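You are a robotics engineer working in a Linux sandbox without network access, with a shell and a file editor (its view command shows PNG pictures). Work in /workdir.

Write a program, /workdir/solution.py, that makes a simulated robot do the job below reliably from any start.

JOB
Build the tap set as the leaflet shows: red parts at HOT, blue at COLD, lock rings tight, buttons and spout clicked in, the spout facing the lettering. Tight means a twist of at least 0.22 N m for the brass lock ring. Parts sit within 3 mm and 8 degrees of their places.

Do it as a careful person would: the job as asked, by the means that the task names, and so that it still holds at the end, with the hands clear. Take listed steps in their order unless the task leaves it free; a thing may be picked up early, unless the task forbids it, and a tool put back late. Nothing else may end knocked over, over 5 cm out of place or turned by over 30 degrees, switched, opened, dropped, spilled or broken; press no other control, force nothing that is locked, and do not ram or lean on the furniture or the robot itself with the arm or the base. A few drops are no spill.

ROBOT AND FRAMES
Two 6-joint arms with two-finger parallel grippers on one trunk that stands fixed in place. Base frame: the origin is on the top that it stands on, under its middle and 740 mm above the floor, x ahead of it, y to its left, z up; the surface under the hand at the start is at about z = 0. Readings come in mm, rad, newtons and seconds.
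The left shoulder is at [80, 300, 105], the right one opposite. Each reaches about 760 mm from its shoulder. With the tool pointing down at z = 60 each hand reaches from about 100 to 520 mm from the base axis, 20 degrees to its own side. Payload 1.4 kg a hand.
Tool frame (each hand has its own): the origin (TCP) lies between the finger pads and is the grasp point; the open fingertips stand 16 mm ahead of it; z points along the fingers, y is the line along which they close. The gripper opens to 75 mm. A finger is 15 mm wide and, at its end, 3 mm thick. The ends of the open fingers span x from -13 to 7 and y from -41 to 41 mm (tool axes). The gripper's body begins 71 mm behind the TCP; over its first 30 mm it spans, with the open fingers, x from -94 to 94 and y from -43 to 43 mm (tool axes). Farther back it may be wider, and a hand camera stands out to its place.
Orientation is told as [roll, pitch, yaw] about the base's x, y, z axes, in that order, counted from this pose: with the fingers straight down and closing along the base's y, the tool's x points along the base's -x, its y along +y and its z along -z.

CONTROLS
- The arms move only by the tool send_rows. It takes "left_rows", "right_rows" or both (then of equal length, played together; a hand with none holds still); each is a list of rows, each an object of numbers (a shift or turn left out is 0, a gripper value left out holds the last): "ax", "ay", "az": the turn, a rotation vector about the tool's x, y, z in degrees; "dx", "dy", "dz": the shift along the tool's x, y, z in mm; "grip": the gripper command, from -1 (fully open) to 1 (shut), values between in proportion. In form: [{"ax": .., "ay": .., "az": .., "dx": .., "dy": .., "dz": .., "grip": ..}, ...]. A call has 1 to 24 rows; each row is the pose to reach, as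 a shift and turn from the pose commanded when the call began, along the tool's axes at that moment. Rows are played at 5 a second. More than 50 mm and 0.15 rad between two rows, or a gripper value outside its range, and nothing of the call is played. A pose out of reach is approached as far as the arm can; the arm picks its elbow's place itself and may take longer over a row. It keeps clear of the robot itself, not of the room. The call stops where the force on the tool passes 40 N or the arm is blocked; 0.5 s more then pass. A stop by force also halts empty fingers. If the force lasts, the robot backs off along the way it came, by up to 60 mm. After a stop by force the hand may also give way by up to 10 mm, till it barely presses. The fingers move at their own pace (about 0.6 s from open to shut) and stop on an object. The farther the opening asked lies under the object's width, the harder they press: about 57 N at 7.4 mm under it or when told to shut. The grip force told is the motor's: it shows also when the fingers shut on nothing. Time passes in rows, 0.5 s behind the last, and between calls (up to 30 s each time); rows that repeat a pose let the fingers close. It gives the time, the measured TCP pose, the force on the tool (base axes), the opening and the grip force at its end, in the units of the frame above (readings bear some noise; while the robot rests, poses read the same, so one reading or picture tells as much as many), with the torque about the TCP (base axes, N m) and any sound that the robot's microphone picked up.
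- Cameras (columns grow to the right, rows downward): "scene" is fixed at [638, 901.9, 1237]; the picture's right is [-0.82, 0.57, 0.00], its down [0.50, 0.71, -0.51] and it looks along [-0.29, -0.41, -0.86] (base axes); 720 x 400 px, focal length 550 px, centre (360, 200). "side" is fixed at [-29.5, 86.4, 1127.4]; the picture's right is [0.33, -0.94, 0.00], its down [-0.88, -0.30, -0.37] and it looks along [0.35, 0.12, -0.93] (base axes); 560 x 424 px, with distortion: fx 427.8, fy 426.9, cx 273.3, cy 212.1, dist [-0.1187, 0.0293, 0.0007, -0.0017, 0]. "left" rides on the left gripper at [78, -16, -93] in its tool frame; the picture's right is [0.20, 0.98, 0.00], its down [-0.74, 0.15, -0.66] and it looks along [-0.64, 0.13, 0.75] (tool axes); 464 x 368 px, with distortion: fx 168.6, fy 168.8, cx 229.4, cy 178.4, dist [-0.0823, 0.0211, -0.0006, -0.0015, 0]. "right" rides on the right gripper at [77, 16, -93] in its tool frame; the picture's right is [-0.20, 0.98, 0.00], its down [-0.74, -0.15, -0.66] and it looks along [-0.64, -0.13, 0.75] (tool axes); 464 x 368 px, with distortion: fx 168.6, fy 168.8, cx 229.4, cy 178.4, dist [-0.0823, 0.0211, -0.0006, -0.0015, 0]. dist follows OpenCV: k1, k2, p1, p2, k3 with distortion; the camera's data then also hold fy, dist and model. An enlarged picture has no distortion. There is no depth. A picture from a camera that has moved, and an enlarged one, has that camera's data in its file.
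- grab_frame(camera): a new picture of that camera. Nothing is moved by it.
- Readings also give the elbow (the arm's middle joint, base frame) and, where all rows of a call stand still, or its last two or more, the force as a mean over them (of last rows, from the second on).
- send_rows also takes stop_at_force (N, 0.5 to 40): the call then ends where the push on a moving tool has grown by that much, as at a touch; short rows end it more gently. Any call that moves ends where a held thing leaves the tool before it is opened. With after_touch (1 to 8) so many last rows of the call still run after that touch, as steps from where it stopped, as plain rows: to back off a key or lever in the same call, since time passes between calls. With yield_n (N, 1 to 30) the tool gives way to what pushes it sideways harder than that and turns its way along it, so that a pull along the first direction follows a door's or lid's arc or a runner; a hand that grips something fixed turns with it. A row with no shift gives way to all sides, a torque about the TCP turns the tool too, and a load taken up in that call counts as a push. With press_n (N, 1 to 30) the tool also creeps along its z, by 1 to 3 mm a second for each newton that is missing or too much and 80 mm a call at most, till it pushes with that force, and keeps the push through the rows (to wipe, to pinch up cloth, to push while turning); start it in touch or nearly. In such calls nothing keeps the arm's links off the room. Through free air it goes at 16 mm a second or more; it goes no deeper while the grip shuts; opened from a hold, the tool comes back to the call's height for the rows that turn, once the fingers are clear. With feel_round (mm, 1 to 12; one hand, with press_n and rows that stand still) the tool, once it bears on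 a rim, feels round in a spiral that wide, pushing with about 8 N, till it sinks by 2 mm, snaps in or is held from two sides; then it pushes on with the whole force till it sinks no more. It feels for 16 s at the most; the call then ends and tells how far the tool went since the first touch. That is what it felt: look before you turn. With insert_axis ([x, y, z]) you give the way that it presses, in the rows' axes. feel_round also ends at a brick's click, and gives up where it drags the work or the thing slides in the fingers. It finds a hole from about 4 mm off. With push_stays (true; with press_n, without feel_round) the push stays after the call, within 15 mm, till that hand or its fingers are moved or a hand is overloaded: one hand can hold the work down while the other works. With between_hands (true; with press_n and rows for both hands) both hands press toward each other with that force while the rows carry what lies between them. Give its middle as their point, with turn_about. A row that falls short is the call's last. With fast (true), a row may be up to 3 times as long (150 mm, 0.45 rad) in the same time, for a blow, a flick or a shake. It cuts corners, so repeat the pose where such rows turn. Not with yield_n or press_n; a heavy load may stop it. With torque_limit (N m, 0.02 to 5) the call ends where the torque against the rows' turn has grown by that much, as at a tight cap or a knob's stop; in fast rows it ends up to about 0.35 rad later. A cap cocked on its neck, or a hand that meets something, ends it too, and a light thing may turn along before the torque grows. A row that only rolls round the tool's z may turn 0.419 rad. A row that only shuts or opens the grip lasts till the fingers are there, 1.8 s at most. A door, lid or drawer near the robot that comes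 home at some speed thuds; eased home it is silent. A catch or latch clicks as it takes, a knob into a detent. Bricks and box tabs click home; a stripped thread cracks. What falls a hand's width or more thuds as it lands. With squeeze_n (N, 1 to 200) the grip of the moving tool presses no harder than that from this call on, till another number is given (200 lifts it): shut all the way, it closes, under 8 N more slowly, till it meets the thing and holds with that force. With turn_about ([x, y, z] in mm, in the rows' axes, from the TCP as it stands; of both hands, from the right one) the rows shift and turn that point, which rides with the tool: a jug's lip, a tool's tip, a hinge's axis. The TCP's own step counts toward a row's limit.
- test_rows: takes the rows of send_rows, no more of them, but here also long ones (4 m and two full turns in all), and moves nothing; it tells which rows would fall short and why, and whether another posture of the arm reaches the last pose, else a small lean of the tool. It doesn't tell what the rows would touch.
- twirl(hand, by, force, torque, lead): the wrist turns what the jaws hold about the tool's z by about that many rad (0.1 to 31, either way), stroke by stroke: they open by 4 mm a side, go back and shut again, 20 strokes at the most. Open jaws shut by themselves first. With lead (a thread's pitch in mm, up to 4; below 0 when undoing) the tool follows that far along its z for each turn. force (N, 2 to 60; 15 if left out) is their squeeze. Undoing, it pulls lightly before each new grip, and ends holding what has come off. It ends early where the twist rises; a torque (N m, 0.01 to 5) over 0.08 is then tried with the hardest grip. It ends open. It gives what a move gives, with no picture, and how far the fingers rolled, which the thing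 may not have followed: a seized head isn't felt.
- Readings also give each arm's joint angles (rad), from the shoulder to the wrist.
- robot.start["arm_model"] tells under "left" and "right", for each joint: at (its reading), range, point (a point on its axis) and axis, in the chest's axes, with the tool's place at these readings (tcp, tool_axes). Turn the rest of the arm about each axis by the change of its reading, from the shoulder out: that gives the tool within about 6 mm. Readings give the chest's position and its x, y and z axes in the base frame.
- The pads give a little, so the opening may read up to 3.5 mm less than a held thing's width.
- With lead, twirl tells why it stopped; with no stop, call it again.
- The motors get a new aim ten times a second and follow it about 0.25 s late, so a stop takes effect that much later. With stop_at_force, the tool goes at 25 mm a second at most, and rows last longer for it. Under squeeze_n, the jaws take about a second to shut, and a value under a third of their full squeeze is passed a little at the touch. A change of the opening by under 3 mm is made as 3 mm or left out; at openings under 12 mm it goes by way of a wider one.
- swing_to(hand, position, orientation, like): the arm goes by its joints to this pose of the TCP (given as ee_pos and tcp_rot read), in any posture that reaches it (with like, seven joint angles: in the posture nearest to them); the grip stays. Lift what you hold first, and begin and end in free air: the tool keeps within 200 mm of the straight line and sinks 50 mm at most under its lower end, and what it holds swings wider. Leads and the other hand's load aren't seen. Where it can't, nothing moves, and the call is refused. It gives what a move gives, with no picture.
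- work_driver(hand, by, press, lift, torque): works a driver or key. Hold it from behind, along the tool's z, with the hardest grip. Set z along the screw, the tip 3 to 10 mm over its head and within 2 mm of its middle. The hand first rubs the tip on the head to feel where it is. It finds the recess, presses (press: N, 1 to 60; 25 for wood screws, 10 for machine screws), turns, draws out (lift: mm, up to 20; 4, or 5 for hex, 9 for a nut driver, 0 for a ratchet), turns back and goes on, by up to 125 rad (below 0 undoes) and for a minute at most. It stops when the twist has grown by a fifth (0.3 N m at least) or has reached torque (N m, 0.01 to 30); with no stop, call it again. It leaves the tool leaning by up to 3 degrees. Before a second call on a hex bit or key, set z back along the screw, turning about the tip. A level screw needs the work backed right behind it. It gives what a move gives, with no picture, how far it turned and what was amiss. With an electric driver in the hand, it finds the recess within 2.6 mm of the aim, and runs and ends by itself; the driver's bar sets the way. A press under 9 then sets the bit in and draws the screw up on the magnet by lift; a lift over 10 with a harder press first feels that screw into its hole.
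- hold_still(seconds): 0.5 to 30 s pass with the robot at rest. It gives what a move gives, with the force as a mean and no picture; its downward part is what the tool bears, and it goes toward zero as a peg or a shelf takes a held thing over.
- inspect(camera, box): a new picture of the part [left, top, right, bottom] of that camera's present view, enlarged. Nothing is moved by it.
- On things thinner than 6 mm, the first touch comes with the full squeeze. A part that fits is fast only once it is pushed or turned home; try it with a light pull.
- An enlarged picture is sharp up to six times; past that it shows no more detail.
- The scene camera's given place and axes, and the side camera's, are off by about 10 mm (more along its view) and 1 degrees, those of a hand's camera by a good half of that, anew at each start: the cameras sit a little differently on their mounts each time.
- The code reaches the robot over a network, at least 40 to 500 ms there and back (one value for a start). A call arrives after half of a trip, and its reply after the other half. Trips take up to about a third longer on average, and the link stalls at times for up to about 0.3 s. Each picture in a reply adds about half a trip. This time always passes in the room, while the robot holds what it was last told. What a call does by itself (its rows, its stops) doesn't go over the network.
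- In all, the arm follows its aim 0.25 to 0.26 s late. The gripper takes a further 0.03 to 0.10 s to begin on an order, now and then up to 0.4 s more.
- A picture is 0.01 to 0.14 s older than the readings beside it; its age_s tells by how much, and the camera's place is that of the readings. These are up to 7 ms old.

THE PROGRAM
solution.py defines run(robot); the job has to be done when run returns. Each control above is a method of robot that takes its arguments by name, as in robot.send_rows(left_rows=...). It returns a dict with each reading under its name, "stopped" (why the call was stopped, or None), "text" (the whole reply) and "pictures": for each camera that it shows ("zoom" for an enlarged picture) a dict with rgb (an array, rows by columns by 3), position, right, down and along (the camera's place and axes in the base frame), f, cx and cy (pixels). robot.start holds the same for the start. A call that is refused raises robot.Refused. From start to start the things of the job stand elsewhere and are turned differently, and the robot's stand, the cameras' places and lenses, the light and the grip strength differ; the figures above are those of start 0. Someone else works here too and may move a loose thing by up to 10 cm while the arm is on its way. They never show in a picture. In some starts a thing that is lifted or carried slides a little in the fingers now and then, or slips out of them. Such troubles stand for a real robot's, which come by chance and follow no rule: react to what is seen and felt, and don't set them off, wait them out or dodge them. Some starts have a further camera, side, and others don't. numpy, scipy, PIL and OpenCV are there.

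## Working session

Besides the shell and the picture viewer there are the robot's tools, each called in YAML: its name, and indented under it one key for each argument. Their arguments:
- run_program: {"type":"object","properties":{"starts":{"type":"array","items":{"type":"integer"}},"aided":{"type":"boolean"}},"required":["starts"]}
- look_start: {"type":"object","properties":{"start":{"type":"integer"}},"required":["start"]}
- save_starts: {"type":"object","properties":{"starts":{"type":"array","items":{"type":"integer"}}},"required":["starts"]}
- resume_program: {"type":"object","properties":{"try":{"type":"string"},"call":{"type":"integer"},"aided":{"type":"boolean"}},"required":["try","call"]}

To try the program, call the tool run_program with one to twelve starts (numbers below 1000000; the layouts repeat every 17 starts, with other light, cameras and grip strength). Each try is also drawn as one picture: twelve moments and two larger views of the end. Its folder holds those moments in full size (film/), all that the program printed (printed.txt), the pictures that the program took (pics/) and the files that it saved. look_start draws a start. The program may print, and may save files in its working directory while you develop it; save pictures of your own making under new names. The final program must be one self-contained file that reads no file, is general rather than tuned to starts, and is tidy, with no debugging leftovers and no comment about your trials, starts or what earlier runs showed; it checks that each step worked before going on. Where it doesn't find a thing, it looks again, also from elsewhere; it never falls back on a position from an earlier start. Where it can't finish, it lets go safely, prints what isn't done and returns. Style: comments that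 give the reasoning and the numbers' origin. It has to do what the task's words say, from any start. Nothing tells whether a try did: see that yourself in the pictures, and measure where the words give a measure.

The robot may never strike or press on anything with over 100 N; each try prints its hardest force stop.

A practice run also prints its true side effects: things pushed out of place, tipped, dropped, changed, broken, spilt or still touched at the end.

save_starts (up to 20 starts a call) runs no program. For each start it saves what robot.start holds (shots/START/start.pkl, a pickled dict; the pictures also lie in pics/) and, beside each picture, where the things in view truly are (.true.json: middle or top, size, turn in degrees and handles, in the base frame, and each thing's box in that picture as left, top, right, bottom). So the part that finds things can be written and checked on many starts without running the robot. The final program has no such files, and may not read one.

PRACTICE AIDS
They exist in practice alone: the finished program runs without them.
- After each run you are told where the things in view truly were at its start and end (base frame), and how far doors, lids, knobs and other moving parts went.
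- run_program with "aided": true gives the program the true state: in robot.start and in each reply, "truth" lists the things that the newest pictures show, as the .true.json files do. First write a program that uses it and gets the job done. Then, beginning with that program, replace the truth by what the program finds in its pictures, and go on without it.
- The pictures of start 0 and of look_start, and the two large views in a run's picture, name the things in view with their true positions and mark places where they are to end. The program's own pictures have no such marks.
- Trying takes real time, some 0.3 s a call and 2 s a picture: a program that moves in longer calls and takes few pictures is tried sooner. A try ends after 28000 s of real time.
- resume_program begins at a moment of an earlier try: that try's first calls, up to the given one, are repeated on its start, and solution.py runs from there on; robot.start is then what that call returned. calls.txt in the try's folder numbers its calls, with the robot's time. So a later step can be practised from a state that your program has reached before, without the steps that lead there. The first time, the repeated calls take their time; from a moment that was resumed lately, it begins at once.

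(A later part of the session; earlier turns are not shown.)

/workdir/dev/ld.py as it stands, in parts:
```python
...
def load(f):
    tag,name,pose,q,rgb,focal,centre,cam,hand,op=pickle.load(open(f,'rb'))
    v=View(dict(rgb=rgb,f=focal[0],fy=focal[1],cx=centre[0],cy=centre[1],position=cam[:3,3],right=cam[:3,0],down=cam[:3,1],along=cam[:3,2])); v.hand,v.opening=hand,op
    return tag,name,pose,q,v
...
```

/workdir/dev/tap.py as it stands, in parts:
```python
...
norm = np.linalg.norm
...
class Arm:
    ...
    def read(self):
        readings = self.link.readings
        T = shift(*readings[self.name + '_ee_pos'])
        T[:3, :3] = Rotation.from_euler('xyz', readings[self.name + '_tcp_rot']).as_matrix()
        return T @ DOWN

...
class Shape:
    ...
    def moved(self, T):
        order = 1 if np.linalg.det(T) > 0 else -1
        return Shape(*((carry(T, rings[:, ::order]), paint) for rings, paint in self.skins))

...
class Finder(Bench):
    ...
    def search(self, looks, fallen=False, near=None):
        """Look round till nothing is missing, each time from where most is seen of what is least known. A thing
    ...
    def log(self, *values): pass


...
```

```bash
cd /workdir; cat dev/ld.py | head -30; sed -n 1,94p src/b_things.py | grep -n -A22 "def spout_shape\|^TUBE\|def along_spout"; grep -n -A14 "def hand_parts\|def fingers" src/*.py | cut -c1-150; grep -n -A16 "def hides" src/b_shapes.py
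```

```text
import sys,pickle,glob; sys.path.insert(0,'/workdir/dev'); sys.path.insert(0,'/workdir')
from draw import *
def load(f):
    tag,name,pose,q,rgb,focal,centre,cam,hand,op=pickle.load(open(f,'rb'))
    v=View(dict(rgb=rgb,f=focal[0],fy=focal[1],cx=centre[0],cy=centre[1],position=cam[:3,3],right=cam[:3,0],down=cam[:3,1],along=cam[:3,2])); v.hand,v.opening=hand,op
    return tag,name,pose,q,v
K={k.name:k for k in (RED_VALVE,BLUE_VALVE,RING,BELL,HANDLE,RED_BUTTON,BLUE_BUTTON,COLLAR,SPOUT,BLOCK)}
K['leaflet']=LEAFLET
def load2(f):
    D=pickle.load(open(f,'rb')); v=View(D['view']); v.hand,v.opening=D['view']['hand'],D['view']['opening']
    D['standing']=[(POLE,np.eye(4)),(FOOT,shift(60,300)),(FOOT,shift(60,-300))]+[(K[n].shape,p) for n,p in D['things']]+[(DECK,D['deck'])]
    return D,v
class R0:
    def __init__(s,n): s.start=pickle.load(open(f'/workdir/shots/{n%17}/start.pkl','rb'))
def job(run,number):
    j=Fitter(R0(int(run.split('start')[1]))); D,v=load2(f'/workdir/runs/{run}/{number:03d}.pkl'); F=pickle.load(open(f'/workdir/runs/{run}/found.pkl','rb'))
    j.deck=D['deck']; j.choose(j.arms[int(j.deck[1,3]<0)])
    for a,e in zip(j.arms,F[2]): a.set_errors(e)
    j.things=[Thing(K[n],p) for n,p in D['things']]
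    for t in j.things:
        g=gap(j.deck,t.pose); t.fitted=abs(g[0])<0.01 and min(abs(g[1]-y) for y in (-100,0,100))<0.01
    return j,D,v
Arm.allows=lambda *a:True
78:def along_spout(degrees):
79-    """The frame on the spout's tube this far round its bend, with z along the tube."""
80-    return shift(x=-SPOUT_BEND, z=SPOUT_RISE) @ turn('y', -np.asarray(degrees, float)) @ shift(x=SPOUT_BEND)
81-
82-
83:def spout_shape():
84-    spigot = [(0, 0), (7.7, 0)] + [(8.9, z) for z in (1.2, 6.2, 7.8, 13.2, 14.8, 21)]      # with two rubber rings
85-    foot = lathe(spigot + [(16.3, 21), (16.3, 23), (10.5, 27), (10.5, SPOUT_RISE)],
86-                 [BRASS] * 3 + [DARK, BRASS] * 2 + [CHROME] * 4, 24)
87-    circle = carry(turn('z', np.arange(24) * 15), [(10.5, 0, 0)])[:, 0]
88-    bend = Shape((carry(along_spout(np.linspace(0, SPOUT_ARC, 15)), circle), CHROME))
89-    nozzle = lathe([(10.5, 0), (12, 0), (12, 14.3), (0, 14.3)], GOLD, 24).moved(along_spout(SPOUT_ARC))
90-    return foot + bend + nozzle
91-
92-
93-def across(z, turns=36):
94-    """Pinches across a part's axis at this height: frames whose y is the line along which fingers close."""
src/b_things.py:18:def fingers(opening, sections=len(FINGER)):
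src/b_things.py-19-    finger = prism(FINGER[-sections:], DARK).moved(shift(y=opening / 2))
src/b_things.py-20-    return finger + finger.moved(MIRROR)
src/b_things.py-21-
src/b_things.py-22-
src/b_things.py:23:def hand_parts(hand, opening):
src/b_things.py-24-    return [(fingers(round(opening, 1)), hand), (BODY, hand)]
src/b_things.py-25-
src/b_things.py-26-
src/b_things.py-27-# The deck's frame: the origin on its top at the middle seat, x away from the lettering, y toward HOT.
src/b_things.py-28-DECK_HEIGHT, SEAT_HEIGHT, SEAT_PITCH = 56.3, 13.0, 100.0
src/b_things.py-29-SEAT = lathe([(9.5, 0), (13.55, 0), (13.55, SEAT_HEIGHT), (9.5, SEAT_HEIGHT), (9.5, 0)], BRASS)
src/b_things.py-30-DECK = (block(-58.1, 49.5, -159.8, 159.8, -17.4, 0, CREAM)
src/b_things.py-31-        + block(-58.1, 49.5, -159.8, -142, -DECK_HEIGHT, -17.4, CREAM)
src/b_things.py-32-        + block(-58.1, 49.5, 142, 159.8, -DECK_HEIGHT, -17.4, CREAM)
src/b_things.py-33-        + SEAT.moved(shift(y=-SEAT_PITCH)) + SEAT + SEAT.moved(shift(y=SEAT_PITCH)))
src/b_things.py-34-
src/b_things.py-35-
src/b_things.py-36-def valve_shape(colour):
src/b_things.py-37-    body = [(0, 0), (8.1, 0), (8.9, 0.8), (8.9, 7.9), (8.9, 22), (12.5, 22), (12.5, 25), (7, 25), (7, 31.9), (5, 34),
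46:    def hides(self, eye, points):
47-        """Which points lie behind the surface, seen from the eye."""
48-        hidden = np.zeros(len(points), bool)
49-        rays = points - eye
50-        rays = rays - 0.6 * unit(rays)      # a point must not be hidden by the face that it lies on
51-        near = norm(np.cross(unit(rays), self.middle - eye), axis=1) < self.radius
52-        quads = self.quads[self.facing(eye)] - eye
53-        if near.any() and len(quads):
54-            # A ray meets a face where it is a sum of the rays to its corners with no negative share.
55-            walls = np.cross(np.roll(quads, -1, axis=1), quads)
56-            within = np.all(walls.astype(np.float32) @ rays[near].T.astype(np.float32) >= 0, axis=1)
57-            normals = self.normals[self.facing(eye)]
58-            behind = normals @ rays[near].T < np.sum(normals * quads.mean(axis=1), axis=1)[:, None]
59-            hidden[near] = np.any(within & behind, axis=0)
60-        return hidden
61-
62-    def edges(self, eye, spacing):
```

```bash
cd /workdir; ls shots | tr '\n' ' '; cat > /tmp/bell.py <<'EOF'
import glob,re,json,numpy as np
T={}
for n in range(17):
    L=[]
    for f in glob.glob(f'/workdir/shots/{n}/**/*.true.json',recursive=True):
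        d=json.load(open(f)); d=d if isinstance(d,list) else d.get('things',d)
        L+=[(t['name'],np.array(t['centre'])) for t in d]
    T[n]=L
rows=[]
for f in sorted(glob.glob('/workdir/runs/0[5-7]*_start*/log.txt')):
    n=int(f.split('start')[1].split('/')[0])%17
    L=open(f).read().split('\n'); moved=[]; step=False
    for i,l in enumerate(L):
        step|='STEP' in l
        m=re.search(r'MOVED (.*?) \[.*-> \[(.*?)\]',l)
        if m: moved.append((m.group(1),np.array(m.group(2).split(),float)))
        m=re.search(r'FOUND (.*) \[(.*)\]',l)
        if m and ' try ' in L[i-1]:
            p=np.array(m.group(2).split(),float); name=m.group(1)
            q=re.search(r' try .*? (\d\.\d\d) (\d\.\d\d) (\d\.\d\d)',L[i-1]).groups()
            later=[(a.group(1),np.array(a.group(2).split(),float)) for a in (re.search(r'MOVED (.*?) \[.*-> \[(.*?)\]',x) for x in L[i:]) if a]
            d=min([np.linalg.norm((c-p)[:2]) for k,c in T[n]+moved+later if name in k] or [999])
            rows.append((name,d,*map(float,q),step,f.split('/')[3],p))
for name in sorted({r[0] for r in rows}):
    R=[r for r in rows if r[0]==name]; good=[r[2] for r in R if r[1]<20]
    print(name,len(R),'right',len(good),np.percentile(good,[0,1,5,50]).round(2) if good else '','other',sorted((r[2],r[3],r[4],int(r[5])) for r in R if r[1]>=20))
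EOF
python3 /tmp/bell.py
```

```text
0 1 10 11 12 13 14 15 16 2 2015 2021 2028 2038 2072 2106 3 3012 3023 4 5 6 7 8 9 bell cover 195 right 188 [0.48 0.5  0.53 0.6 ] other [(0.53, 1.0, 1.0, 1), (0.56, 1.0, 1.0, 1), (0.57, 1.0, 1.0, 1), (0.58, 1.0, 1.0, 1), (0.61, 1.0, 1.0, 1), (0.62, 1.0, 1.0, 1), (0.62, 1.0, 1.0, 1)]
block 97 right 97 [0.58 0.59 0.62 0.75] other []
blue button 103 right 99 [0.47 0.52 0.54 0.67] other [(0.53, 0.99, 1.0, 0), (0.66, 0.97, 1.0, 0), (0.69, 0.97, 1.0, 0), (0.69, 0.98, 1.0, 0)]
blue valve 91 right 91 [0.57 0.6  0.62 0.68] other []
collar 95 right 93 [0.63 0.63 0.65 0.72] other [(0.73, 0.92, 1.0, 1), (0.73, 0.93, 1.0, 1)]
cross handle 209 right 196 [0.47 0.48 0.53 0.61] other [(0.56, 0.96, 0.96, 1), (0.57, 0.97, 1.0, 1), (0.6, 0.76, 1.0, 1), (0.6, 0.98, 0.92, 1), (0.62, 0.94, 1.0, 1), (0.62, 0.98, 1.0, 1), (0.63, 0.97, 1.0, 1), (0.63, 0.98, 0.92, 1), (0.64, 0.92, 1.0, 1), (0.64, 0.98, 1.0, 1), (0.66, 0.88, 1.0, 1), (0.66, 0.95, 1.0, 1), (0.67, 0.96, 1.0, 1)]
lock ring 209 right 193 [0.52 0.57 0.59 0.64] other [(0.42, 0.59, 1.0, 1), (0.43, 0.84, 0.96, 1), (0.44, 0.84, 0.92, 1), (0.44, 0.89, 0.85, 1), (0.51, 0.98, 1.0, 1), (0.57, 0.98, 1.0, 1), (0.58, 0.99, 1.0, 1), (0.6, 0.96, 1.0, 1), (0.61, 0.34, 0.44, 1), (0.61, 0.98, 1.0, 1), (0.63, 0.97, 1.0, 1), (0.64, 0.98, 1.0, 1), (0.65, 0.98, 1.0, 1), (0.65, 0.99, 1.0, 1), (0.65, 1.0, 1.0, 1), (0.72, 0.99, 1.0, 1)]
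red button 91 right 87 [0.48 0.48 0.51 0.68] other [(0.5, 0.99, 1.0, 0), (0.71, 0.98, 1.0, 0), (0.72, 0.97, 1.0, 0), (0.72, 0.99, 1.0, 0)]
red valve 91 right 91 [0.62 0.62 0.64 0.68] other []
spout 98 right 96 [0.5  0.51 0.52 0.63] other [(0.65, 0.95, 0.94, 1), (0.66, 0.8, 1.0, 1)]
```

```bash
cd /workdir && cmp solution.py dev/final_080.py && echo same && wc -l solution.py && python3 -m py_compile solution.py && echo compiles && grep -n "open(\|pickle\|np.load\|imwrite\|truth" solution.py | head
```

```text
same
2674 solution.py
compiles
```

```bash
cd /workdir && ls; ls -d */ | tail -5; grep -n "GOOD_FIT" src/*.py; grep -n "def attempt" -A60 src/j_fit.py
```

```text
__pycache__
dev
pics
runs
shots
solution.py
src
start0
tru.py
view
runs/
shots/
src/
start0/
view/
src/c_fit.py:5:GOOD_FIT = 0.42      # the share of a shape's edges that a right fit finds is 0.5 to 0.8, a wrong one mostly under 0.35
src/c_fit.py:167:        if max(fits, key=merit).quality > GOOD_FIT + 0.13:
src/h_find.py:112:            if fit.quality > GOOD_FIT:
src/h_find.py:263:            if fit.quality > GOOD_FIT + 0.13 * strict and colours > 0.3 and share > 0.4:
src/i_work.py:35:        if fit.quality < GOOD_FIT:
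src/j_fit.py:56:                if fit.quality > GOOD_FIT and norm(gap(seat, fit.pose)[:3]) < 6:
src/j_fit.py:96:        return place if right and fit.quality > GOOD_FIT and place[2, 3] > deepest[2, 3] - 4 else None
387:    def attempt(self, kind, y):
388-        self.busy, self.link.sounds = None, ''
389-        for again in range(8):
390-            try:
391-                doubtful = self.free_hand(y) if again else None
392-                if doubtful:
393-                    self.find_again(doubtful, y)
394-                self.log('STEP', kind.name, y)
395-                if kind is not SPOUT and again < 5:      # after two mishaps, more room is worth the trouble
396-                    self.make_room(y, HAND_SIDE if again < 2 else HAND_SWEEP - 15)
397-                return self.fit(kind, y)
398-            except MISHAPS as trouble:
399-                print('%s: %s' % (kind.name, trouble))
400-                self.log('TROUBLE', trouble)
401-                if self.link.readings['clock'] > PATIENCE:
402-                    break
403-        with contextlib.suppress(*MISHAPS):
404-            self.free_hand(y)
405-        raise Trouble('the %s is not fitted, nor is any part that comes after it' % kind.name)
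406-
407-    def build(self):
408-        self.begin()
409-        self.search(14)
410-        if not self.hot_side:
411-            raise Trouble('the lettering is not seen')
412-        hot = SEAT_PITCH * np.sign(self.hot_side)
413-        self.log('hot', self.hot_side)
414-        self.note('map', None, None, None)
415-        for at_hot, at_cold in VALVES, (RING, RING), (BELL, BELL), (HANDLE, HANDLE), BUTTONS:
416-            self.attempt(at_hot, hot)
417-            self.attempt(at_cold, -hot)
418-        self.attempt(COLLAR, 0.0)
419-        self.attempt(SPOUT, 0.0)
420-        for y in hot, -hot:
421-            for _ in range(5):
422-                with contextlib.suppress(*MISHAPS):
423-                    if self.straighten(y):
424-                        break
425-            else:
426-                raise Trouble('a handle is not seen to be straight')
427-
428-
429-def run(robot):
430-    job = Fitter(robot)
431-    try:
432-        job.build()
433-        print('The tap set is built.')
434-    except MISHAPS as trouble:
435-        print('Not done: %s.' % trouble)
436-    if job.main:
437-        job.go_to_look(job.main, job.parked(job.main))
```

```bash
cd /workdir && sed -n 60,300p src/h_find.py
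```

```text
        for x, y, z, lean, spin, aside in (
                (-70, 0, 170, 25, 0, 0), (-40, -80, 125, 15, 35, 0), (-50, 80, 125, 15, -35, 10),
                (-90, 0, 115, 0, 0, -12), (-20, 0, 150, 30, -30, -15), (-20, 60, 140, 25, 40, 15),
                (-60, -60, 110, 8, -20, 15), (-10, 0, 110, 15, 0, 0)):
            point = carry(calibration.deck, [x, y, z])
            self.see_deck(calibration, main, tool_at(point, heading(point - main.base) + spin, lean) @ turn('x', aside))
        self.see_leaflet()
        for arm in (main, helper):
            for _ in range(5):
                self.see_deck(calibration, arm, self.new_posture(calibration, arm))
        self.log('deck', self.deck[:3, 3], heading(self.deck[:3, 0]), *(arm.errors for arm in self.arms))

    def new_posture(self, calibration, arm):
        """A pose that shows the deck well, with the joints as unlike those of the earlier sightings as may be."""
        poses, seen = self.lookouts(arm, carry(self.deck, grid((45, 45), (130, 65), (0, 1)) + 3 * UP))
        reads = [read for owner, read, *_ in calibration.sightings if owner is arm]
        earlier = arm.joints(np.array([arm.first, *reads]))
        novelty = norm((arm.joints(poses)[:, None] - earlier) * [1.5, 1, 1, 1, 1, 0.4], axis=-1).min(axis=1)
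        return poses[np.argmax(novelty * np.minimum(seen.mean(axis=1), 0.6) ** 2)]

    def find_deck(self, calibration):
        places = (0, 230, 230, 30), (-25, 230, 230, 30), (0, 180, 180, 12), (-45, 200, 200, 20)
        for place, arm in itertools.product(places, self.arms):
            arm.follow(arm.joint_way(arm.pose, arm.around(*place)), 3)
            view = arm.look()
            # Before the calibration, the camera's place is known to some 10 mm and 3 degrees.
            fits = [Fit(DECK, guess, [view], [10, 10, 10, 3, 3, 3], (5, 4, 3, 2, 1, 0.5, 0.3))
                    for guess in deck_guesses(view)]
            fits = [fit for fit in fits if fit.quality > 0.6 and fit.pose[0, 0] > 0]      # lettering on the near side
            arm.follow(arm.joint_way(arm.pose, self.parked(arm)), 0)
            if fits:
                calibration.add(view, finest(fits))
                self.deck = calibration.deck
                return
        raise Trouble('the deck is not found')

    def see_deck(self, calibration, arm, pose):
        """Add a sighting of the deck from this pose, each half of it in a picture of its own."""
        if arm.room(pose) < 3 or not self.go_to_look(arm, pose):
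            return
        points, lens = cloud(DECK, 10.0), arm.lens()
        halves = [carry(self.deck, points[side * points[:, 1] > -10]) for side in (1, -1)]
        views = [arm.zoom(box_round(lens, half)) for half in halves if lens.inside(lens.project(half)).any()]
        if views:
            # An arm's first sighting may be off by 4 degrees of its wrist, so it begins with a search.
            guess = self.deck
            if not any(sighting[0] is arm for sighting in calibration.sightings):
                offsets = grid((48, 3), (48, 3), (0, 1)) @ views[0].pose[:3, :3].T
                scores = sum(edge_scores(DECK, guess, offsets, view, 4.0, view.own()) for view in views)
                guess = shift(*offsets[scores.argmax()]) @ guess
            fit = Fit(DECK, guess, views, [5, 5, 5, 2, 2, 2], (4, 2, 1, 0.5, 0.3, 0.2))
            self.note('deck', Thing(Kind('deck', DECK, 0), self.deck), views[0], fit)
            if fit.quality > GOOD_FIT:
                calibration.add(views[0], fit)
                self.deck = calibration.deck
                self.hot_side += sum(lettering(view, fit.pose) for view in views)

    def see_leaflet(self):
        arm, covers = self.main, []
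        for turned in (20, -20, 0, 40, -40):
            facing = heading(self.deck[:3, 3] - arm.base) * arm.side + turned
            arm.follow(arm.joint_way(arm.pose, arm.around(facing, 250, 220, 25)), 3)
            covers.append(self.cover(arm.look()))
            if len(covers) > 1:
                pose, lighter = find_leaflet(covers, self.deck)
                self.log('leaflet', pose[:3, 3], heading(pose[:3, 0]), lighter)
                if lighter > 0.15:
                    break
        self.things.append(Thing(LEAFLET, pose))

    # -- the search

    def cover(self, view, without=None):
        limbs = [limb for arm in self.arms for limb in arm.limbs(arm.pose)]
        return Cover(view, self.standing(without) + view.own()[:1] + limbs)

    def missing(self):
        return [kind for kind, count in COUNTS.items() if sum(thing.kind is kind for thing in self.things) < count]

    def search(self, looks, fallen=False, near=None):
        """Look round till nothing is missing, each time from where most is seen of what is least known. A thing
        that was lost is first looked for near its last place; if it has fallen, it may lie any way up, and also
        on the deck or the block."""
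        spots = grid((700, 30), (900, 30), (0, 1))
        spots = spots[self.within_reach(spots)]
        spots = np.vstack([spots + 8 * UP, spots + 120 * UP])
        wanted = (spots[:, 2] < 50) * (1.0 if near is None else 0.02 + closeness(spots, near, 90))
        for _ in range(looks):
            if not self.missing():
                break
            choices = [(arm, *self.lookouts(arm, spots)) for arm in self.arms]
            gains = [seen @ wanted * (1.0 if arm is self.main else 0.7) for arm, _, seen in choices]
            k = int(gains[1].max() > gains[0].max())
            arm, poses, seen = choices[k]
            if self.go_to_look(arm, poses[gains[k].argmax()]):
                wanted *= 1 - 0.8 * seen[gains[k].argmax()]
                for place in self.scan(arm, fallen):
                    wanted += 0.3 * closeness(spots, place, 45)
        self.lost = [thing for thing in self.lost if thing.kind in self.missing()]

    def lookouts(self, arm, spots):
        """Many safe poses for looking, and for each how well it shows each spot, from 0 to 1."""
        heights = self.heights(arm)
        # The helping arm is not swung outward, where the table ends. Unseen things may stand 140 mm high.
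        outward = 110 if arm is self.main else 5
        poses = arm.around(*RANDOM.uniform([-70, 130, 150, 5, -110], [outward, 420, 300, 45, 110], (1000, 5)).T)
        poses = poses[arm.room(poses) > 6]
        hands = carry(poses, hand_cloud(75)[::3])
        poses = poses[np.min(hands[..., 2] - np.maximum(heights.at(hands, 24) + 25, 155), axis=1) > 0]
        cameras = poses @ arm.mount
        x, y, z = np.moveaxis(carry(inv(cameras), spots), -1, 0)
        far = np.sqrt(x * x + y * y + z * z)
        # Only that half of the picture counts which is free of the fingers.
        seen = (np.abs(x) < 1.1 * z) & (y < -0.03 * z) & (y > -0.85 * z)
        seen = seen * np.clip((620 - far) / 250, 0, 1) * np.clip((cameras[:, 2, 3:] / far - 0.42) / 0.3, 0, 1)
        return poses, seen * heights.shows(cameras[:, :3, 3], spots)

    def scan(self, arm, fallen):
        """Look closely at all that is neither known nor bare in this arm's view. Returns the places of coloured
        patches that remain unexplained."""
        view, riddles = arm.look(), []
        self.note('scan', view, None, None)
        if BLOCK in self.missing():
            self.see_block(arm, view)
        for holder in [thing for thing in self.things if thing.kind is BLOCK and SPOUT in self.missing()]:
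            self.see_standing(arm, view, holder.pose)
        for level in (0.0, DECK_HEIGHT, BLOCK.shape.high[2]) if fallen else (0.0,):
            ground, bare = self.bare(view, level)
            odd = oddities(view, bare) * bare if bare.sum() > 100 else np.zeros(1)
            for _ in range(20):
                strength = cv2.GaussianBlur(odd, (0, 0), 3.0)
                if strength.max() < 0.2 or not self.missing():
                    break
                at = np.unravel_index(strength.argmax(), strength.shape)
                if self.identify(arm, view, unit(ground[at] - view.eye), level, fallen):
                    odd *= self.bare(view, level)[1]
                elif np.abs(tones(view)[at][0]) > 0.3:
                    riddles.append(ground[at])
                odd *= norm(ground - ground[at], axis=-1) > 28
        return riddles

    def bare(self, view, level):
        """Each pixel's place at this level, and whether nothing but a surface there is expected in it."""
        pixels = np.moveaxis(np.indices(view.size[::-1])[::-1], 0, -1).astype(float)
        ground = view.at_height(pixels, level)
        steep = norm(ground - view.eye, axis=-1) < 2.3 * (view.eye[2] - level)
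        steep &= pixels[..., 1] < view.centre[1] + 25
        flat = np.abs(Heights(self.standing()).at(ground, 2) - level) < 3
        return ground, steep & flat & self.within_reach(ground) & self.cover(view).shows(ground, pixels)

    def see_block(self, arm, wide):
        places, widths = blobs(wide, coloured(wide, WOOD) & self.bare(wide, 0.0)[1], 20.0)
        if len(widths) and widths.max() > 70:
            place = places[widths.argmax()]
            view = arm.zoom(box_round(wide, place + grid((115, 115), (115, 115), (0, 1)), 0))
            fit = find_resting(BLOCK, BLOCK.rests[0], view, unit(place - view.eye), 0.0, self.near(place), 42.0)
            self.accept(view, [(BLOCK, fit)], 0.0)

    def see_standing(self, arm, wide, holder):
        others = self.near(holder[:3, 3])
        fit = find_standing(holder, wide, others)
        self.log('standing', fit.quality)
        if fit.quality > 0.25 and wide.inside(wide.project(carry(fit.pose, SPOUT.shape.middle))):
            view = zoom_on(arm, SPOUT.shape, fit.pose, 20)
            self.accept(view, [(SPOUT, find_standing(holder, view, others))], HOLE_FLOOR)

    def see_lying(self, arm, wide, ray):
        if SPOUT not in self.missing():
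            return False
        heights = Heights(self.standing())
        poses, score = find_spout(self.cover(wide), heights, spouts_on(wide, ray))
        self.log('spout score', score)
        if score < 0.4 or not wide.inside(wide.project(carry(poses[0], SPOUT.shape.middle))):
            return False
        view = zoom_on(arm, SPOUT.shape, poses[0], 15)
        fit = refit_spout(self.cover(view), heights, poses[0], self.near(poses[0, :3, 3]))
        return self.accept(view, [(SPOUT, fit)], 0.0)

    def near(self, place, without=None):
        return [(shape, pose) for shape, pose in self.standing(without)
                if norm(carry(pose, shape.middle) - place) < shape.radius + 150]

    def identify(self, arm, wide, ray, level, fallen):
        """Find out which of the missing things lies on this ray, if any."""
        place = wide.on_ray(ray, level + 15)
        view, others = arm.zoom(box_round(wide, place + grid((45, 45), (45, 45), (30, 30)), 0)), self.near(place)
        self.note('seed', view, (ray, level, [k.name for k in self.missing()]), None)
        close = np.zeros(view.size[::-1], np.uint8)
        cv2.circle(close, view.project(place).astype(int), int(42 * view.scale(place)), 1, -1)
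        speck = 15 * view.scale(place) ** 2      # 15 square millimetres
        shown = {m for m in (RED, BLUE, BRASS, GOLD, CHROME) if np.sum(coloured(view, m) * close) > speck}
        kinds = [kind for kind in self.missing() if kind is not SPOUT and shown >= set(kind.shape.materials)]
        fits = [(kind, find_resting(kind, rest, view, ray, level, others))
                for kind in kinds for rest in kind.rests[:None if fallen else 1]]
        return self.accept(view, fits, level, fallen) or self.see_lying(arm, wide, ray)

    def accept(self, view, fits, level, fallen=False):
        """Add the best of these (kind, fit) to the known things, if both its edges and its colours are right.
        It has to fit better if much of it is hidden, or if it is large and lies free, as chance edges then do more."""
        for kind, fit in sorted(fits, key=lambda pair: -pair[1].quality):
            share, colours = appearance(view, kind.shape, fit.pose, self.near(fit.pose[:3, 3]) + view.own())
            self.note('try', Thing(kind, fit.pose), view, fit, colours, share)
            strict = share < 0.7 or (kind in (SPOUT, BLOCK) and not level)
            if fit.quality > GOOD_FIT + 0.13 * strict and colours > 0.3 and share > 0.4:
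                self.things.append(Thing(kind, kind.seen_resting(fit.pose, view.eye, level), fallen))
                self.log('FOUND', kind.name, self.things[-1].middle)
                return True
        return False

    def search_anew(self, thing):
        """Look for a part, any way up, round its last place. The block may have been moved together with a spout
        that stood in it."""
        gone = [thing] + [other for other in self.things if other.kind is BLOCK and thing.kind is SPOUT]
        self.things, self.busy = [other for other in self.things if other not in gone], None
        self.lost += gone
        self.search(8, True, thing.middle)

    def loose(self, kind, seat):
        """The part of this kind to be fitted next: the one nearest to its seat."""
        for looks, fallen in ((0, False), (8, False), (8, True)):
            self.search(looks, fallen or bool(self.lost))      # a part that has slipped out can roll 300 mm away
            found = [thing for thing in self.things if thing.kind is kind and not thing.fitted]
            if found:
                return min(found, key=lambda thing: norm(thing.middle - seat[:3, 3]))
        raise Trouble('no loose %s is found' % kind.name)

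    def note(self, *values): pass

    def log(self, *values): pass


def closeness(spots, place, reach):
    return np.exp(-0.5 * (norm(spots[:, :2] - place[:2], axis=1) / reach) ** 2)


def oddities(view, bare):
    """From 0 to 1, how much each pixel differs from the bare surface round it. Chrome shows by its
    highlights only, and shadows, which are darker but keep their tint, do not count."""
    levels = tones(view) - np.median(tones(view)[bare], axis=0)
    levels[~bare] = 0
    around = cv2.medianBlur(np.clip(levels[..., 2] * 80 + 128, 0, 255).astype(np.uint8), 51) / 80 - 1.6
```

```bash
cd /workdir && ls runs | tail -14; for d in runs/080*; do echo $d; ls $d | head -20; done | head -60; grep -n "PATIENCE" src/*.py
```

```text
078_start4016
078_start4024
078_start4027
079_start4007
080_start5011
080_start5012
080_start5013
080_start5014
080_start5015
080_start5016
080_start5017
080_start5018
080_start5019
080_start5020
runs/080_start5011
calls.txt
film
film.png
pics
printed.txt
solution.py
runs/080_start5012
calls.txt
film
film.png
pics
printed.txt
solution.py
runs/080_start5013
calls.txt
film
film.png
pics
printed.txt
solution.py
runs/080_start5014
calls.txt
film
film.png
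pics
printed.txt
solution.py
runs/080_start5015
calls.txt
film
film.png
pics
printed.txt
solution.py
runs/080_start5016
calls.txt
film
film.png
pics
printed.txt
solution.py
runs/080_start5017
calls.txt
film
film.png
pics
printed.txt
solution.py
runs/080_start5018
calls.txt
film
film.png
pics
printed.txt
solution.py
runs/080_start5019
calls.txt
film
film.png
src/j_fit.py:7:PATIENCE = 4000      # s after which a step that has failed is not tried again; the job takes a third of that
src/j_fit.py:401:                if self.link.readings['clock'] > PATIENCE:
```

```bash
cd /workdir && for s in 5012 5017; do echo == $s; cat runs/080_start$s/printed.txt; tail -2 runs/080_start$s/calls.txt; done; cat src/g_bench.py
```

```text
== 5012
spout: the spout does not go onto its seat
The tap set is built.
1213 2251.5 s send_rows
1214 2254.2 s send_rows
== 5017
bell cover: the bell cover is not where it was
bell cover: the bell cover is not where it was
bell cover: the bell cover is not where it was
bell cover: the bell cover is not where it was
The tap set is built.
1090 1617.1 s test_rows
1091 1620.9 s send_rows
# ----------------------------------------------------------------------------------------------
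# What is known of the table, and the choice of grips
# ----------------------------------------------------------------------------------------------

POLE = (lathe([(0, 0), (50, 0), (50, 30), (38, 30), (38, 70), (0, 70)], DARK)
        + lathe([(0, 0), (24, 0), (24, 530), (0, 530)], DARK).moved(shift(z=55) @ turn('y', -18)))
FOOT = block(-38, 38, -102, 102, 0, 4, DARK) + lathe([(0, 4), (38, 4), (38, 150), (0, 150)], DARK)
HOVER, LIFT = 45.0, 35.0      # mm: where a part is looked at before the grip, and how far it is raised after it


def tightness(arm, tools, opening=40.0):
    """The cost of being near the end of the arm's range."""
    room = arm.room(tools, opening)
    return np.where(room > 0.5, np.maximum(15 - room, 0) + 30 * np.maximum(5 - room, 0), np.inf)


def seat_opening(kind):
    """How wide the fingers open to let a part go on its seat. The spout then leans over by some 7 mm."""
    return 55.0 if kind is SPOUT else opening_for(kind.grips.widths.max())


def raised(arm, tools):
    """The poses after lifting: straight up, and also back where the arm is at full stretch."""
    up = shift(z=LIFT) @ tools
    return np.where((arm.room(up) > 3)[..., None, None], up, up @ shift(z=-30))


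def backed(arm, tools, distance):
    """The poses after drawing the open fingers off a part: along themselves, or more upward where the arm would
    fold up too far. That is by 40 degrees at most, the slope of a finger's back, which else would hook the spout."""
    slants = np.multiply.outer([0, 1], np.clip(np.degrees(np.arctan2(tools[..., 2, 0], -tools[..., 2, 2])), -40, 40))
    along, upward = arm.room(tools @ turn('y', -slants) @ shift(z=-HOVER) @ turn('y', slants))
    slant = np.where((along < 12) & (upward > along + 2), slants[1], 0)
    return tools @ turn('y', -slant) @ shift(z=-np.multiply.outer(distance, np.ones_like(slant))) @ turn('y', slant)


class Bench:
    """The things on the table, and plans for handling them. Plans are compared by their costs, in which a degree
    of the hand's lean counts about 1; the other weights rank the risks against that."""

    def __init__(self, robot):
        self.link = Link(robot)
        self.arms = [Arm(self.link, name) for name in ('left', 'right')]
        self.main = self.deck = None      # the arm nearer to the deck fits all parts; the other passes it the far ones
        self.things, self.hot_side = [], 0
        self.busy = None           # the arm at work and the part that it deals with
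        self.failed_grips = []     # (arm, pose of the tool)
        self.lost = []             # things that are no longer where they were, but may still be near there

    def other(self, arm):
        return self.arms[arm is self.arms[0]]

    def choose(self, main):
        self.main = main
        for arm in self.arms:
            self.other(arm).neighbour = arm.skeleton(self.parked(arm))

    def standing(self, without=None):
        """All that stands on the table, as (shape, pose)."""
        loads = [arm.load for arm in self.arms]
        found = [(POLE, np.eye(4))] + [(FOOT, shift(*arm.base[:2])) for arm in self.arms]
        found += [(thing.shape, thing.pose) for thing in self.things if thing is not without and thing not in loads]
        return found + [(DECK, self.deck)] * (self.deck is not None)

    def parked(self, arm):
        """Where an arm waits. The main arm swings outward, so the other can get at parts close to its foot."""
        return arm.around(95, 340, 260, 30) if arm is self.main else arm.around(0, 190, 260, 30)

    def within_reach(self, points):
        """The part of the table that is searched: round the main arm, and up to the other arm's foot."""
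        near = [norm(points[..., :2] - arm.base[:2], axis=-1) < 660 for arm in self.arms]
        aside = points[..., 1] * self.main.side
        return (near[0] | near[1]) & (points[..., 0] > -45) & (aside > -345) & (aside < 790)

    def heights(self, arm, without=None):
        """What this arm has to keep clear of; that includes the other arm, parked."""
        other = self.other(arm)
        hand = self.parked(other)
        body = other.limbs(hand) + [(shape, hand) for shape in (fingers(75), BODY, CAMERA, WRIST)]
        return Heights(self.standing(without) + body + [(thing.shape, thing.pose) for thing in self.lost])

    @staticmethod
    def pose_costs(arm, tools, openings, heights, backs=(0,)):
        """A cost for each pose of the tool, about in degrees of lean, which also has to be free when the fingers
        are drawn off by the given distances. It is infinite where the pose cannot be taken and rises steeply
        before that, so that a plan still works if the part sits a little differently in the fingers."""
        costs = angle(tools[:, :3, 2], -UP) + 0.15 * np.abs(arm.joints(tools)[:, 5])      # little roll of the wrist
        openings = np.broadcast_to(openings, len(tools))
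        for back, opening in itertools.product(backs, np.unique(openings)):
            left = np.flatnonzero(np.isfinite(costs) & (openings == opening))
            for part in np.array_split(left, len(left) // 1000 + 1):
                poses = backed(arm, tools[part], back) if back else tools[part]
                sunk = arm_depths(arm, poses, heights)      # the links are rounder than their model
                costs[part] += np.where(sunk < 10, 8 * np.maximum(sunk + 3, 0), np.inf)
                costs[part] += tightness(arm, poses, opening) / (3 if back else 1)
                fine = np.isfinite(costs[part])
                points = carry(poses[fine], hand_cloud(opening))
                depths = [np.max(heights.at(points, margin) - points[..., 2], axis=-1) for margin in (0, 2, 6, 14)]
                nearness = [60, 8, 3, 1] @ np.clip(np.add(depths, [[0.8], [0.8], [2.5], [0]]), 0, 10)
                costs[part[fine]] += np.where(depths[0] < 1.5, nearness, np.inf)
        return costs

    def grip_costs(self, arm, kind, poses, numbers, heights):
        """The cost of taking a part that lies in each of these poses by the grip of that number."""
        tools = poses @ kind.grips.before[numbers]
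        costs, steep = np.full(len(tools), np.inf), angle(tools[:, :3, 2], -UP) < 61
        tools, numbers = tools[steep], numbers[steep]
        far = np.maximum(norm(tools[:, :2, 3] - arm.base[:2], axis=1) - 520, 0)      # friction spoils fine moves there
        costs[steep] = (kind.grips.costs[numbers] + 0.4 * far + tightness(arm, raised(arm, tools)) / 3
                        + self.pose_costs(arm, tools, kind.grips.openings[numbers], heights, (0, HOVER / 2, HOVER)))
        return costs

    def best_grips(self, arm, thing, extra=0.0):
        """The numbers of a thing's grips that this arm can make where the thing is now, and their costs, best
        first. They are tried in the order of their own costs (plus the extra ones) till there are enough."""
        grips, heights = thing.kind.grips, self.heights(arm, thing)
        tools, extra = thing.pose @ grips.before, np.broadcast_to(extra, len(grips.costs))
        least = grips.costs + extra + angle(tools[:, :3, 2], -UP)
        costs = np.full(len(least), np.inf)
        for part in np.array_split(np.argsort(least), len(least) // 2000 + 1):
            if np.sum(costs < least[part[0]] + 25) > 500 and norm(thing.middle[:2] - arm.base[:2]) > 160:
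                break
            costs[part] = extra[part] + self.grip_costs(arm, thing.kind, thing.pose, part, heights)
        order = np.flatnonzero(np.isfinite(costs))
        costs[order] += self.penalties(arm, tools[order])
        order = order[np.argsort(costs[order])]
        return order, costs[order]

    def penalties(self, arm, tools):
        """What these poses of the tool cost more for being like those in which a grip has failed."""
        total = np.zeros(len(tools))
        for failed in [tool for owner, tool in self.failed_grips if owner is arm and len(tools)]:
            apart = gap(failed, tools)
            total += 80 * np.exp(-(norm(apart[:, :3], axis=1) / 20) ** 2 - (norm(apart[:, 3:], axis=1) / 30) ** 2)
        return total

    def seat_costs(self, kind, y, grips, heights):
        """For each grip and each turn of the part on its seat, the cost of fitting it. The spout is turned
        home afterwards, which costs the more the farther it has to go."""
        tools = (self.deck @ shift(y=y) @ kind.turns @ grips[:, None]).reshape(-1, 4, 4)
        costs = tightness(self.main, shift(z=kind.over) @ tools) / 2
        left = np.isfinite(costs)
        homes = shift(z=kind.home) @ tools[left]
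        costs[left] += self.pose_costs(self.main, homes, seat_opening(kind), heights, (0, 25))
        return costs.reshape(len(grips), -1) + (kind is SPOUT) * 0.1 * np.abs(heading(kind.turns[:, :, 0]))

    def direct_grip(self, thing, y):
        """The cost and the number of the best grip with which the main arm can both take a part and fit it."""
        numbers, costs = self.best_grips(self.main, thing)
        heights, best = self.heights(self.main, thing), (np.inf, None)
        for first in range(0, min(len(numbers), 2400), 60):
            if costs[first] > best[0] - 10:
                break
            chosen = numbers[first:first + 60]
            fitting = self.seat_costs(thing.kind, y, thing.kind.grips.after[chosen], heights).min(axis=1)
            totals = costs[first:first + 60] + 0.7 * fitting
            if totals.min() < best[0]:
                best = totals.min(), chosen[totals.argmin()]
        return best

    def fitting_grips(self, thing, y):
        """The numbers of some good grips with which a part could be taken off the table and fitted, and the
        costs of fitting it with them."""
        grips, rests = thing.kind.grips, thing.kind.rests[:2 if thing.kind is SPOUT else 1]
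        steep = np.any([angle((rest @ grips.after)[:, :3, 2], -UP) < 55 for rest in rests], axis=0)
        numbers = RANDOM.permutation(np.flatnonzero(steep & (grips.costs < 20)))[:800]
        costs = 0.7 * self.seat_costs(thing.kind, y, grips.after[numbers], self.heights(self.main, thing)).min(axis=1)
        best = np.argsort(costs)[:min(150, np.isfinite(costs).sum())]
        return numbers[best], costs[best]

    def free_places(self, thing, heights, count=8000):
        """Random poses in which a part could rest on the table, clear of other things and of the arms' feet."""
        kind = thing.kind
        places = shift(RANDOM.uniform(130, 600, count), self.main.side * RANDOM.uniform(-250, 650, count))
        places = places @ turn('z', RANDOM.uniform(0, 360, count))
        poses = places @ np.array(kind.rests)[RANDOM.integers(len(kind.rests), size=count)]
        outline = carry(poses, cloud(kind.shape, kind.shape.radius / 3))
        spans = [norm(places[:, :2, 3] - arm.base[:2], axis=1) for arm in self.arms]
        return poses[(heights.at(outline, 24).max(axis=-1) == 0) & (np.min(spans, axis=0) > 250)]

    def prospects(self, thing, poses, numbers, costs):
        """What it would still cost to fit a part from each of these poses, going by twelve of its fitting grips.
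        Where none of them can be made, at least being upright and near the main arm counts."""
        away = norm(poses[:, :2, 3] - self.main.base[:2], axis=1)
        least = 400 + 3 * angle(poses[:, :3, 2], UP) * (thing.kind is not SPOUT) + 0.5 * np.abs(away - 330)
        heights = self.heights(self.main, thing)
        for picks in RANDOM.integers(len(numbers), size=(12, len(poses))) if len(numbers) else ():
            taking = self.grip_costs(self.main, thing.kind, poses, numbers[picks], heights)
            least = np.minimum(least, costs[picks] + taking)
        return least

    def resting_place(self, arm, thing, grips, costs, poses, prospects):
        """The best of these poses for the arm to set a part down in, with one of these grips: the cost of it
        all, the index of the grip and the pose."""
        heights, opening = self.heights(arm, thing), opening_for(thing.kind.grips.widths.max())
        places, picks = RANDOM.integers(len(poses), size=30000), RANDOM.integers(len(grips), size=30000)
        tools = poses[places] @ grips[picks]
        above = np.where(tools[:, 2, 2] < -0.45, tightness(arm, shift(z=LIFT) @ tools) / 2, np.inf)
        totals = costs[picks] + prospects[places] + above
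        best = np.argsort(totals + 0.7 * angle(tools[:, :3, 2], -UP))[:3000]
        totals = totals[best] + 0.7 * self.pose_costs(arm, tools[best], opening, heights, (0, HOVER))
        return totals.min(), picks[best[totals.argmin()]], poses[places[best[totals.argmin()]]]

    def better_place(self, thing, y):
        """The best way to fit a part by setting it down elsewhere first: the cost of it all, the arm that moves
        it, the number of its grip and the part's new pose."""
        poses = self.free_places(thing, self.heights(self.main, thing))
        prospects = self.prospects(thing, poses, *self.fitting_grips(thing, y))
        best = np.inf, None, None, None
        for arm in self.arms:
            numbers, costs = (values[:500] for values in self.best_grips(arm, thing))
            if len(numbers):
                grips = thing.kind.grips.after[numbers]
                total, k, pose = self.resting_place(arm, thing, grips, costs, poses, prospects)
                if total < best[0]:
                    best = total, arm, numbers[k], pose
        return best

    def way_up(self, thing):
        """The best way to right a part that has toppled, given as better_place gives it. The hand takes it leaning
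        one way and sets it down leaning the other. The table leaves room for some 42 degrees each way, so a part
        that is upside down is first laid on its side, or is let go a little over the table."""
        kind, count, best = thing.kind, 24000, (np.inf, None, None, None)
        places = self.free_places(thing, self.heights(self.main, thing))[:, :2, 3]
        tilt, askew = angle(thing.pose[:3, 2], UP), 3 * angle(kind.grips.after[:, :3, 2], -UP)
        opening = opening_for(kind.grips.widths.max())
        for arm in self.arms:
            numbers, costs = (values[:300] for values in self.best_grips(arm, thing, askew))
            if not len(numbers):
                continue
            picks = RANDOM.integers(len(numbers), size=count)
            tilts = np.clip(tilt - RANDOM.uniform(-5, 120, count), 0, tilt)
            grips = kind.grips.after[numbers[picks]]
            spots = shift(*places[RANDOM.integers(len(places), size=count)].T)
            spots = spots @ turn('z', RANDOM.uniform(0, 360, count))
            # The line along which the fingers close stays level, and the part turns about it.
            spins = 180 * RANDOM.integers(2, size=count) - heading(grips[:, :3, 1])
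            poses = kind.grounded(spots @ turn('x', tilts) @ turn('z', spins))
            drops = np.maximum(1.5 - lowest(poses @ grips, hand_cloud(opening)), 0)
            poses, rests = shift(z=drops) @ poses, kind.falls[tilts.astype(int)]
            tools = poses @ grips
            totals = (costs - askew[numbers])[picks] + 3 * rests + 1.5 * np.abs(tilts - rests)
            totals += np.where(drops < 35, 4 * drops, np.inf)
            totals += tightness(arm, tools) + tightness(arm, shift(z=LIFT) @ tools) / 2
            left, heights = np.argsort(totals)[:2500], self.heights(arm, thing)
            totals = totals[left] + 0.7 * self.pose_costs(arm, tools[left], opening, heights, (0, HOVER))
            # The main hand should be able to take it again from the side of its top.
            again = spots[left] @ shift(z=30) @ turn('x', np.minimum(rests[left], 42))
            heights = self.heights(self.main, thing)
            totals += np.min([self.pose_costs(self.main, again @ turn('z', spin) @ DOWN, opening, heights).clip(0, 150)
                              for spin in (90, -90)], axis=0)
            if totals.min() < best[0]:
                best = totals.min(), arm, numbers[picks[left[totals.argmin()]]], poses[left[totals.argmin()]]
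        return best

    def slides(self, thing, radius, room):
        """The ways in which a part can be slid over the table to where it is less hemmed in: for each the frame
        with x along it, its length, and a cost for what still hems the part in then."""
        directions, lengths = np.reshape(list(itertools.product(range(0, 360, 10), (15, 30, 45))), (-1, 2)).T
        frames = shift(*thing.middle[:2]) @ turn('z', directions)
        ways = (frames[:, None] @ shift(np.outer(lengths, np.linspace(0, 1, 6))))[..., :3, 3]
        from_foot = np.min([norm(ways[..., :2] - arm.base[:2], axis=-1) for arm in self.arms], axis=0)
        # A part is easily taken 40 mm from other things and 150 mm from an arm's foot.
        costs = 3 * np.maximum(40 + radius - room.high.distances(ways), 0) + 2 * np.maximum(150 - from_foot, 0)
        gaps = room.low.distances(ways) - radius
        good = (gaps.min(axis=1) >= min(gaps[0, 0], 4)) & (costs[:, -1] < costs[0, 0] - 15)
        good &= self.within_reach(ways[:, -1])
        return frames[good], lengths[good], costs[good, -1]

    def best_push(self, thing, count=12000):
        """The best way to slide a squat part out with a fingertip: the cost, the arm, the opening, the tool's pose
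        behind the part, its way and the part's. It is pushed with one pad of the open hand, with the back of the
        shut fingers, or with the narrow sides of both as with a fork. The hand may tilt any way that makes room."""
        points, best = dense(thing.shape, thing.pose), (np.inf,)
        radius, height = norm((points - thing.middle)[:, :2], axis=1).max(), points[:, 2].max()
        room = Undercut(self.heights(self.main, thing), self.standing(thing))
        frames, lengths, rest = self.slides(thing, radius, room)
        # A taller part would topple, and one on the deck would fall.
        if height > 45 or thing.kind is SPOUT or not len(frames):
            return best
        # The opening, the place on the fingers that pushes, and the hand's heading from the push's.
        wide = {min(round(2 * radius + extra), 75) for extra in (12, 35, 60)}
        modes = [(round(radius), 7.5, 0, 180)]
        modes += [(max(w, 0), 0, side * w / 2, side * 90) for w in (-4, *wide) for side in (1, -1)]
        openings, x, y, facings = np.array(modes)[RANDOM.integers(len(modes), size=count)].T
        picks = RANDOM.integers(len(frames), size=count)
        aside, ahead = RANDOM.uniform([-35, -25], [35, 35], (count, 2)).T
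        overhang = np.maximum(ahead + 9 * (openings == 0), 0)      # a finger's back slopes by 9 degrees
        slack = 3 + height * np.tan(np.radians(overhang))
        tips = frames[picks] @ shift(-radius - slack) @ turn('x', aside) @ turn('y', ahead) @ turn('z', facings)
        tools = tips @ DOWN @ shift(-x, -y, 4 - TIP)
        raises = np.zeros(count)
        for opening in np.unique(openings):
            raises[openings == opening] = 1.5 - lowest(tools[openings == opening], hand_cloud(opening))
        tools, slides = shift(z=raises) @ tools, frames[picks, :3, 0] * lengths[picks, None]
        ways = slides + frames[picks, :3, 0] * slack[:, None]
        low = np.flatnonzero(raises < 8)      # pushed any higher, a button tips over
        for arm in self.arms:
            room.high = self.heights(arm, thing)
            costs = self.pose_costs(arm, tools[low], openings[low], room, (0, 9, HOVER / 2, HOVER))
            costs = rest[picks[low]] + 0.7 * costs
            left = np.argsort(costs)[:300]
            costs, left = costs[left], low[left]
            for share, backs in ((0.5, (0,)), (1, (0, HOVER / 2, HOVER))):
                moved = shift(*share * ways[left].T) @ tools[left]
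                costs += 0.3 * self.pose_costs(arm, moved, openings[left], room, backs)
            costs += self.penalties(arm, tools[left])
            if costs.min() < best[0]:
                k = left[costs.argmin()]
                best = costs.min(), arm, openings[k], tools[k], ways[k], slides[k]
        return best
```

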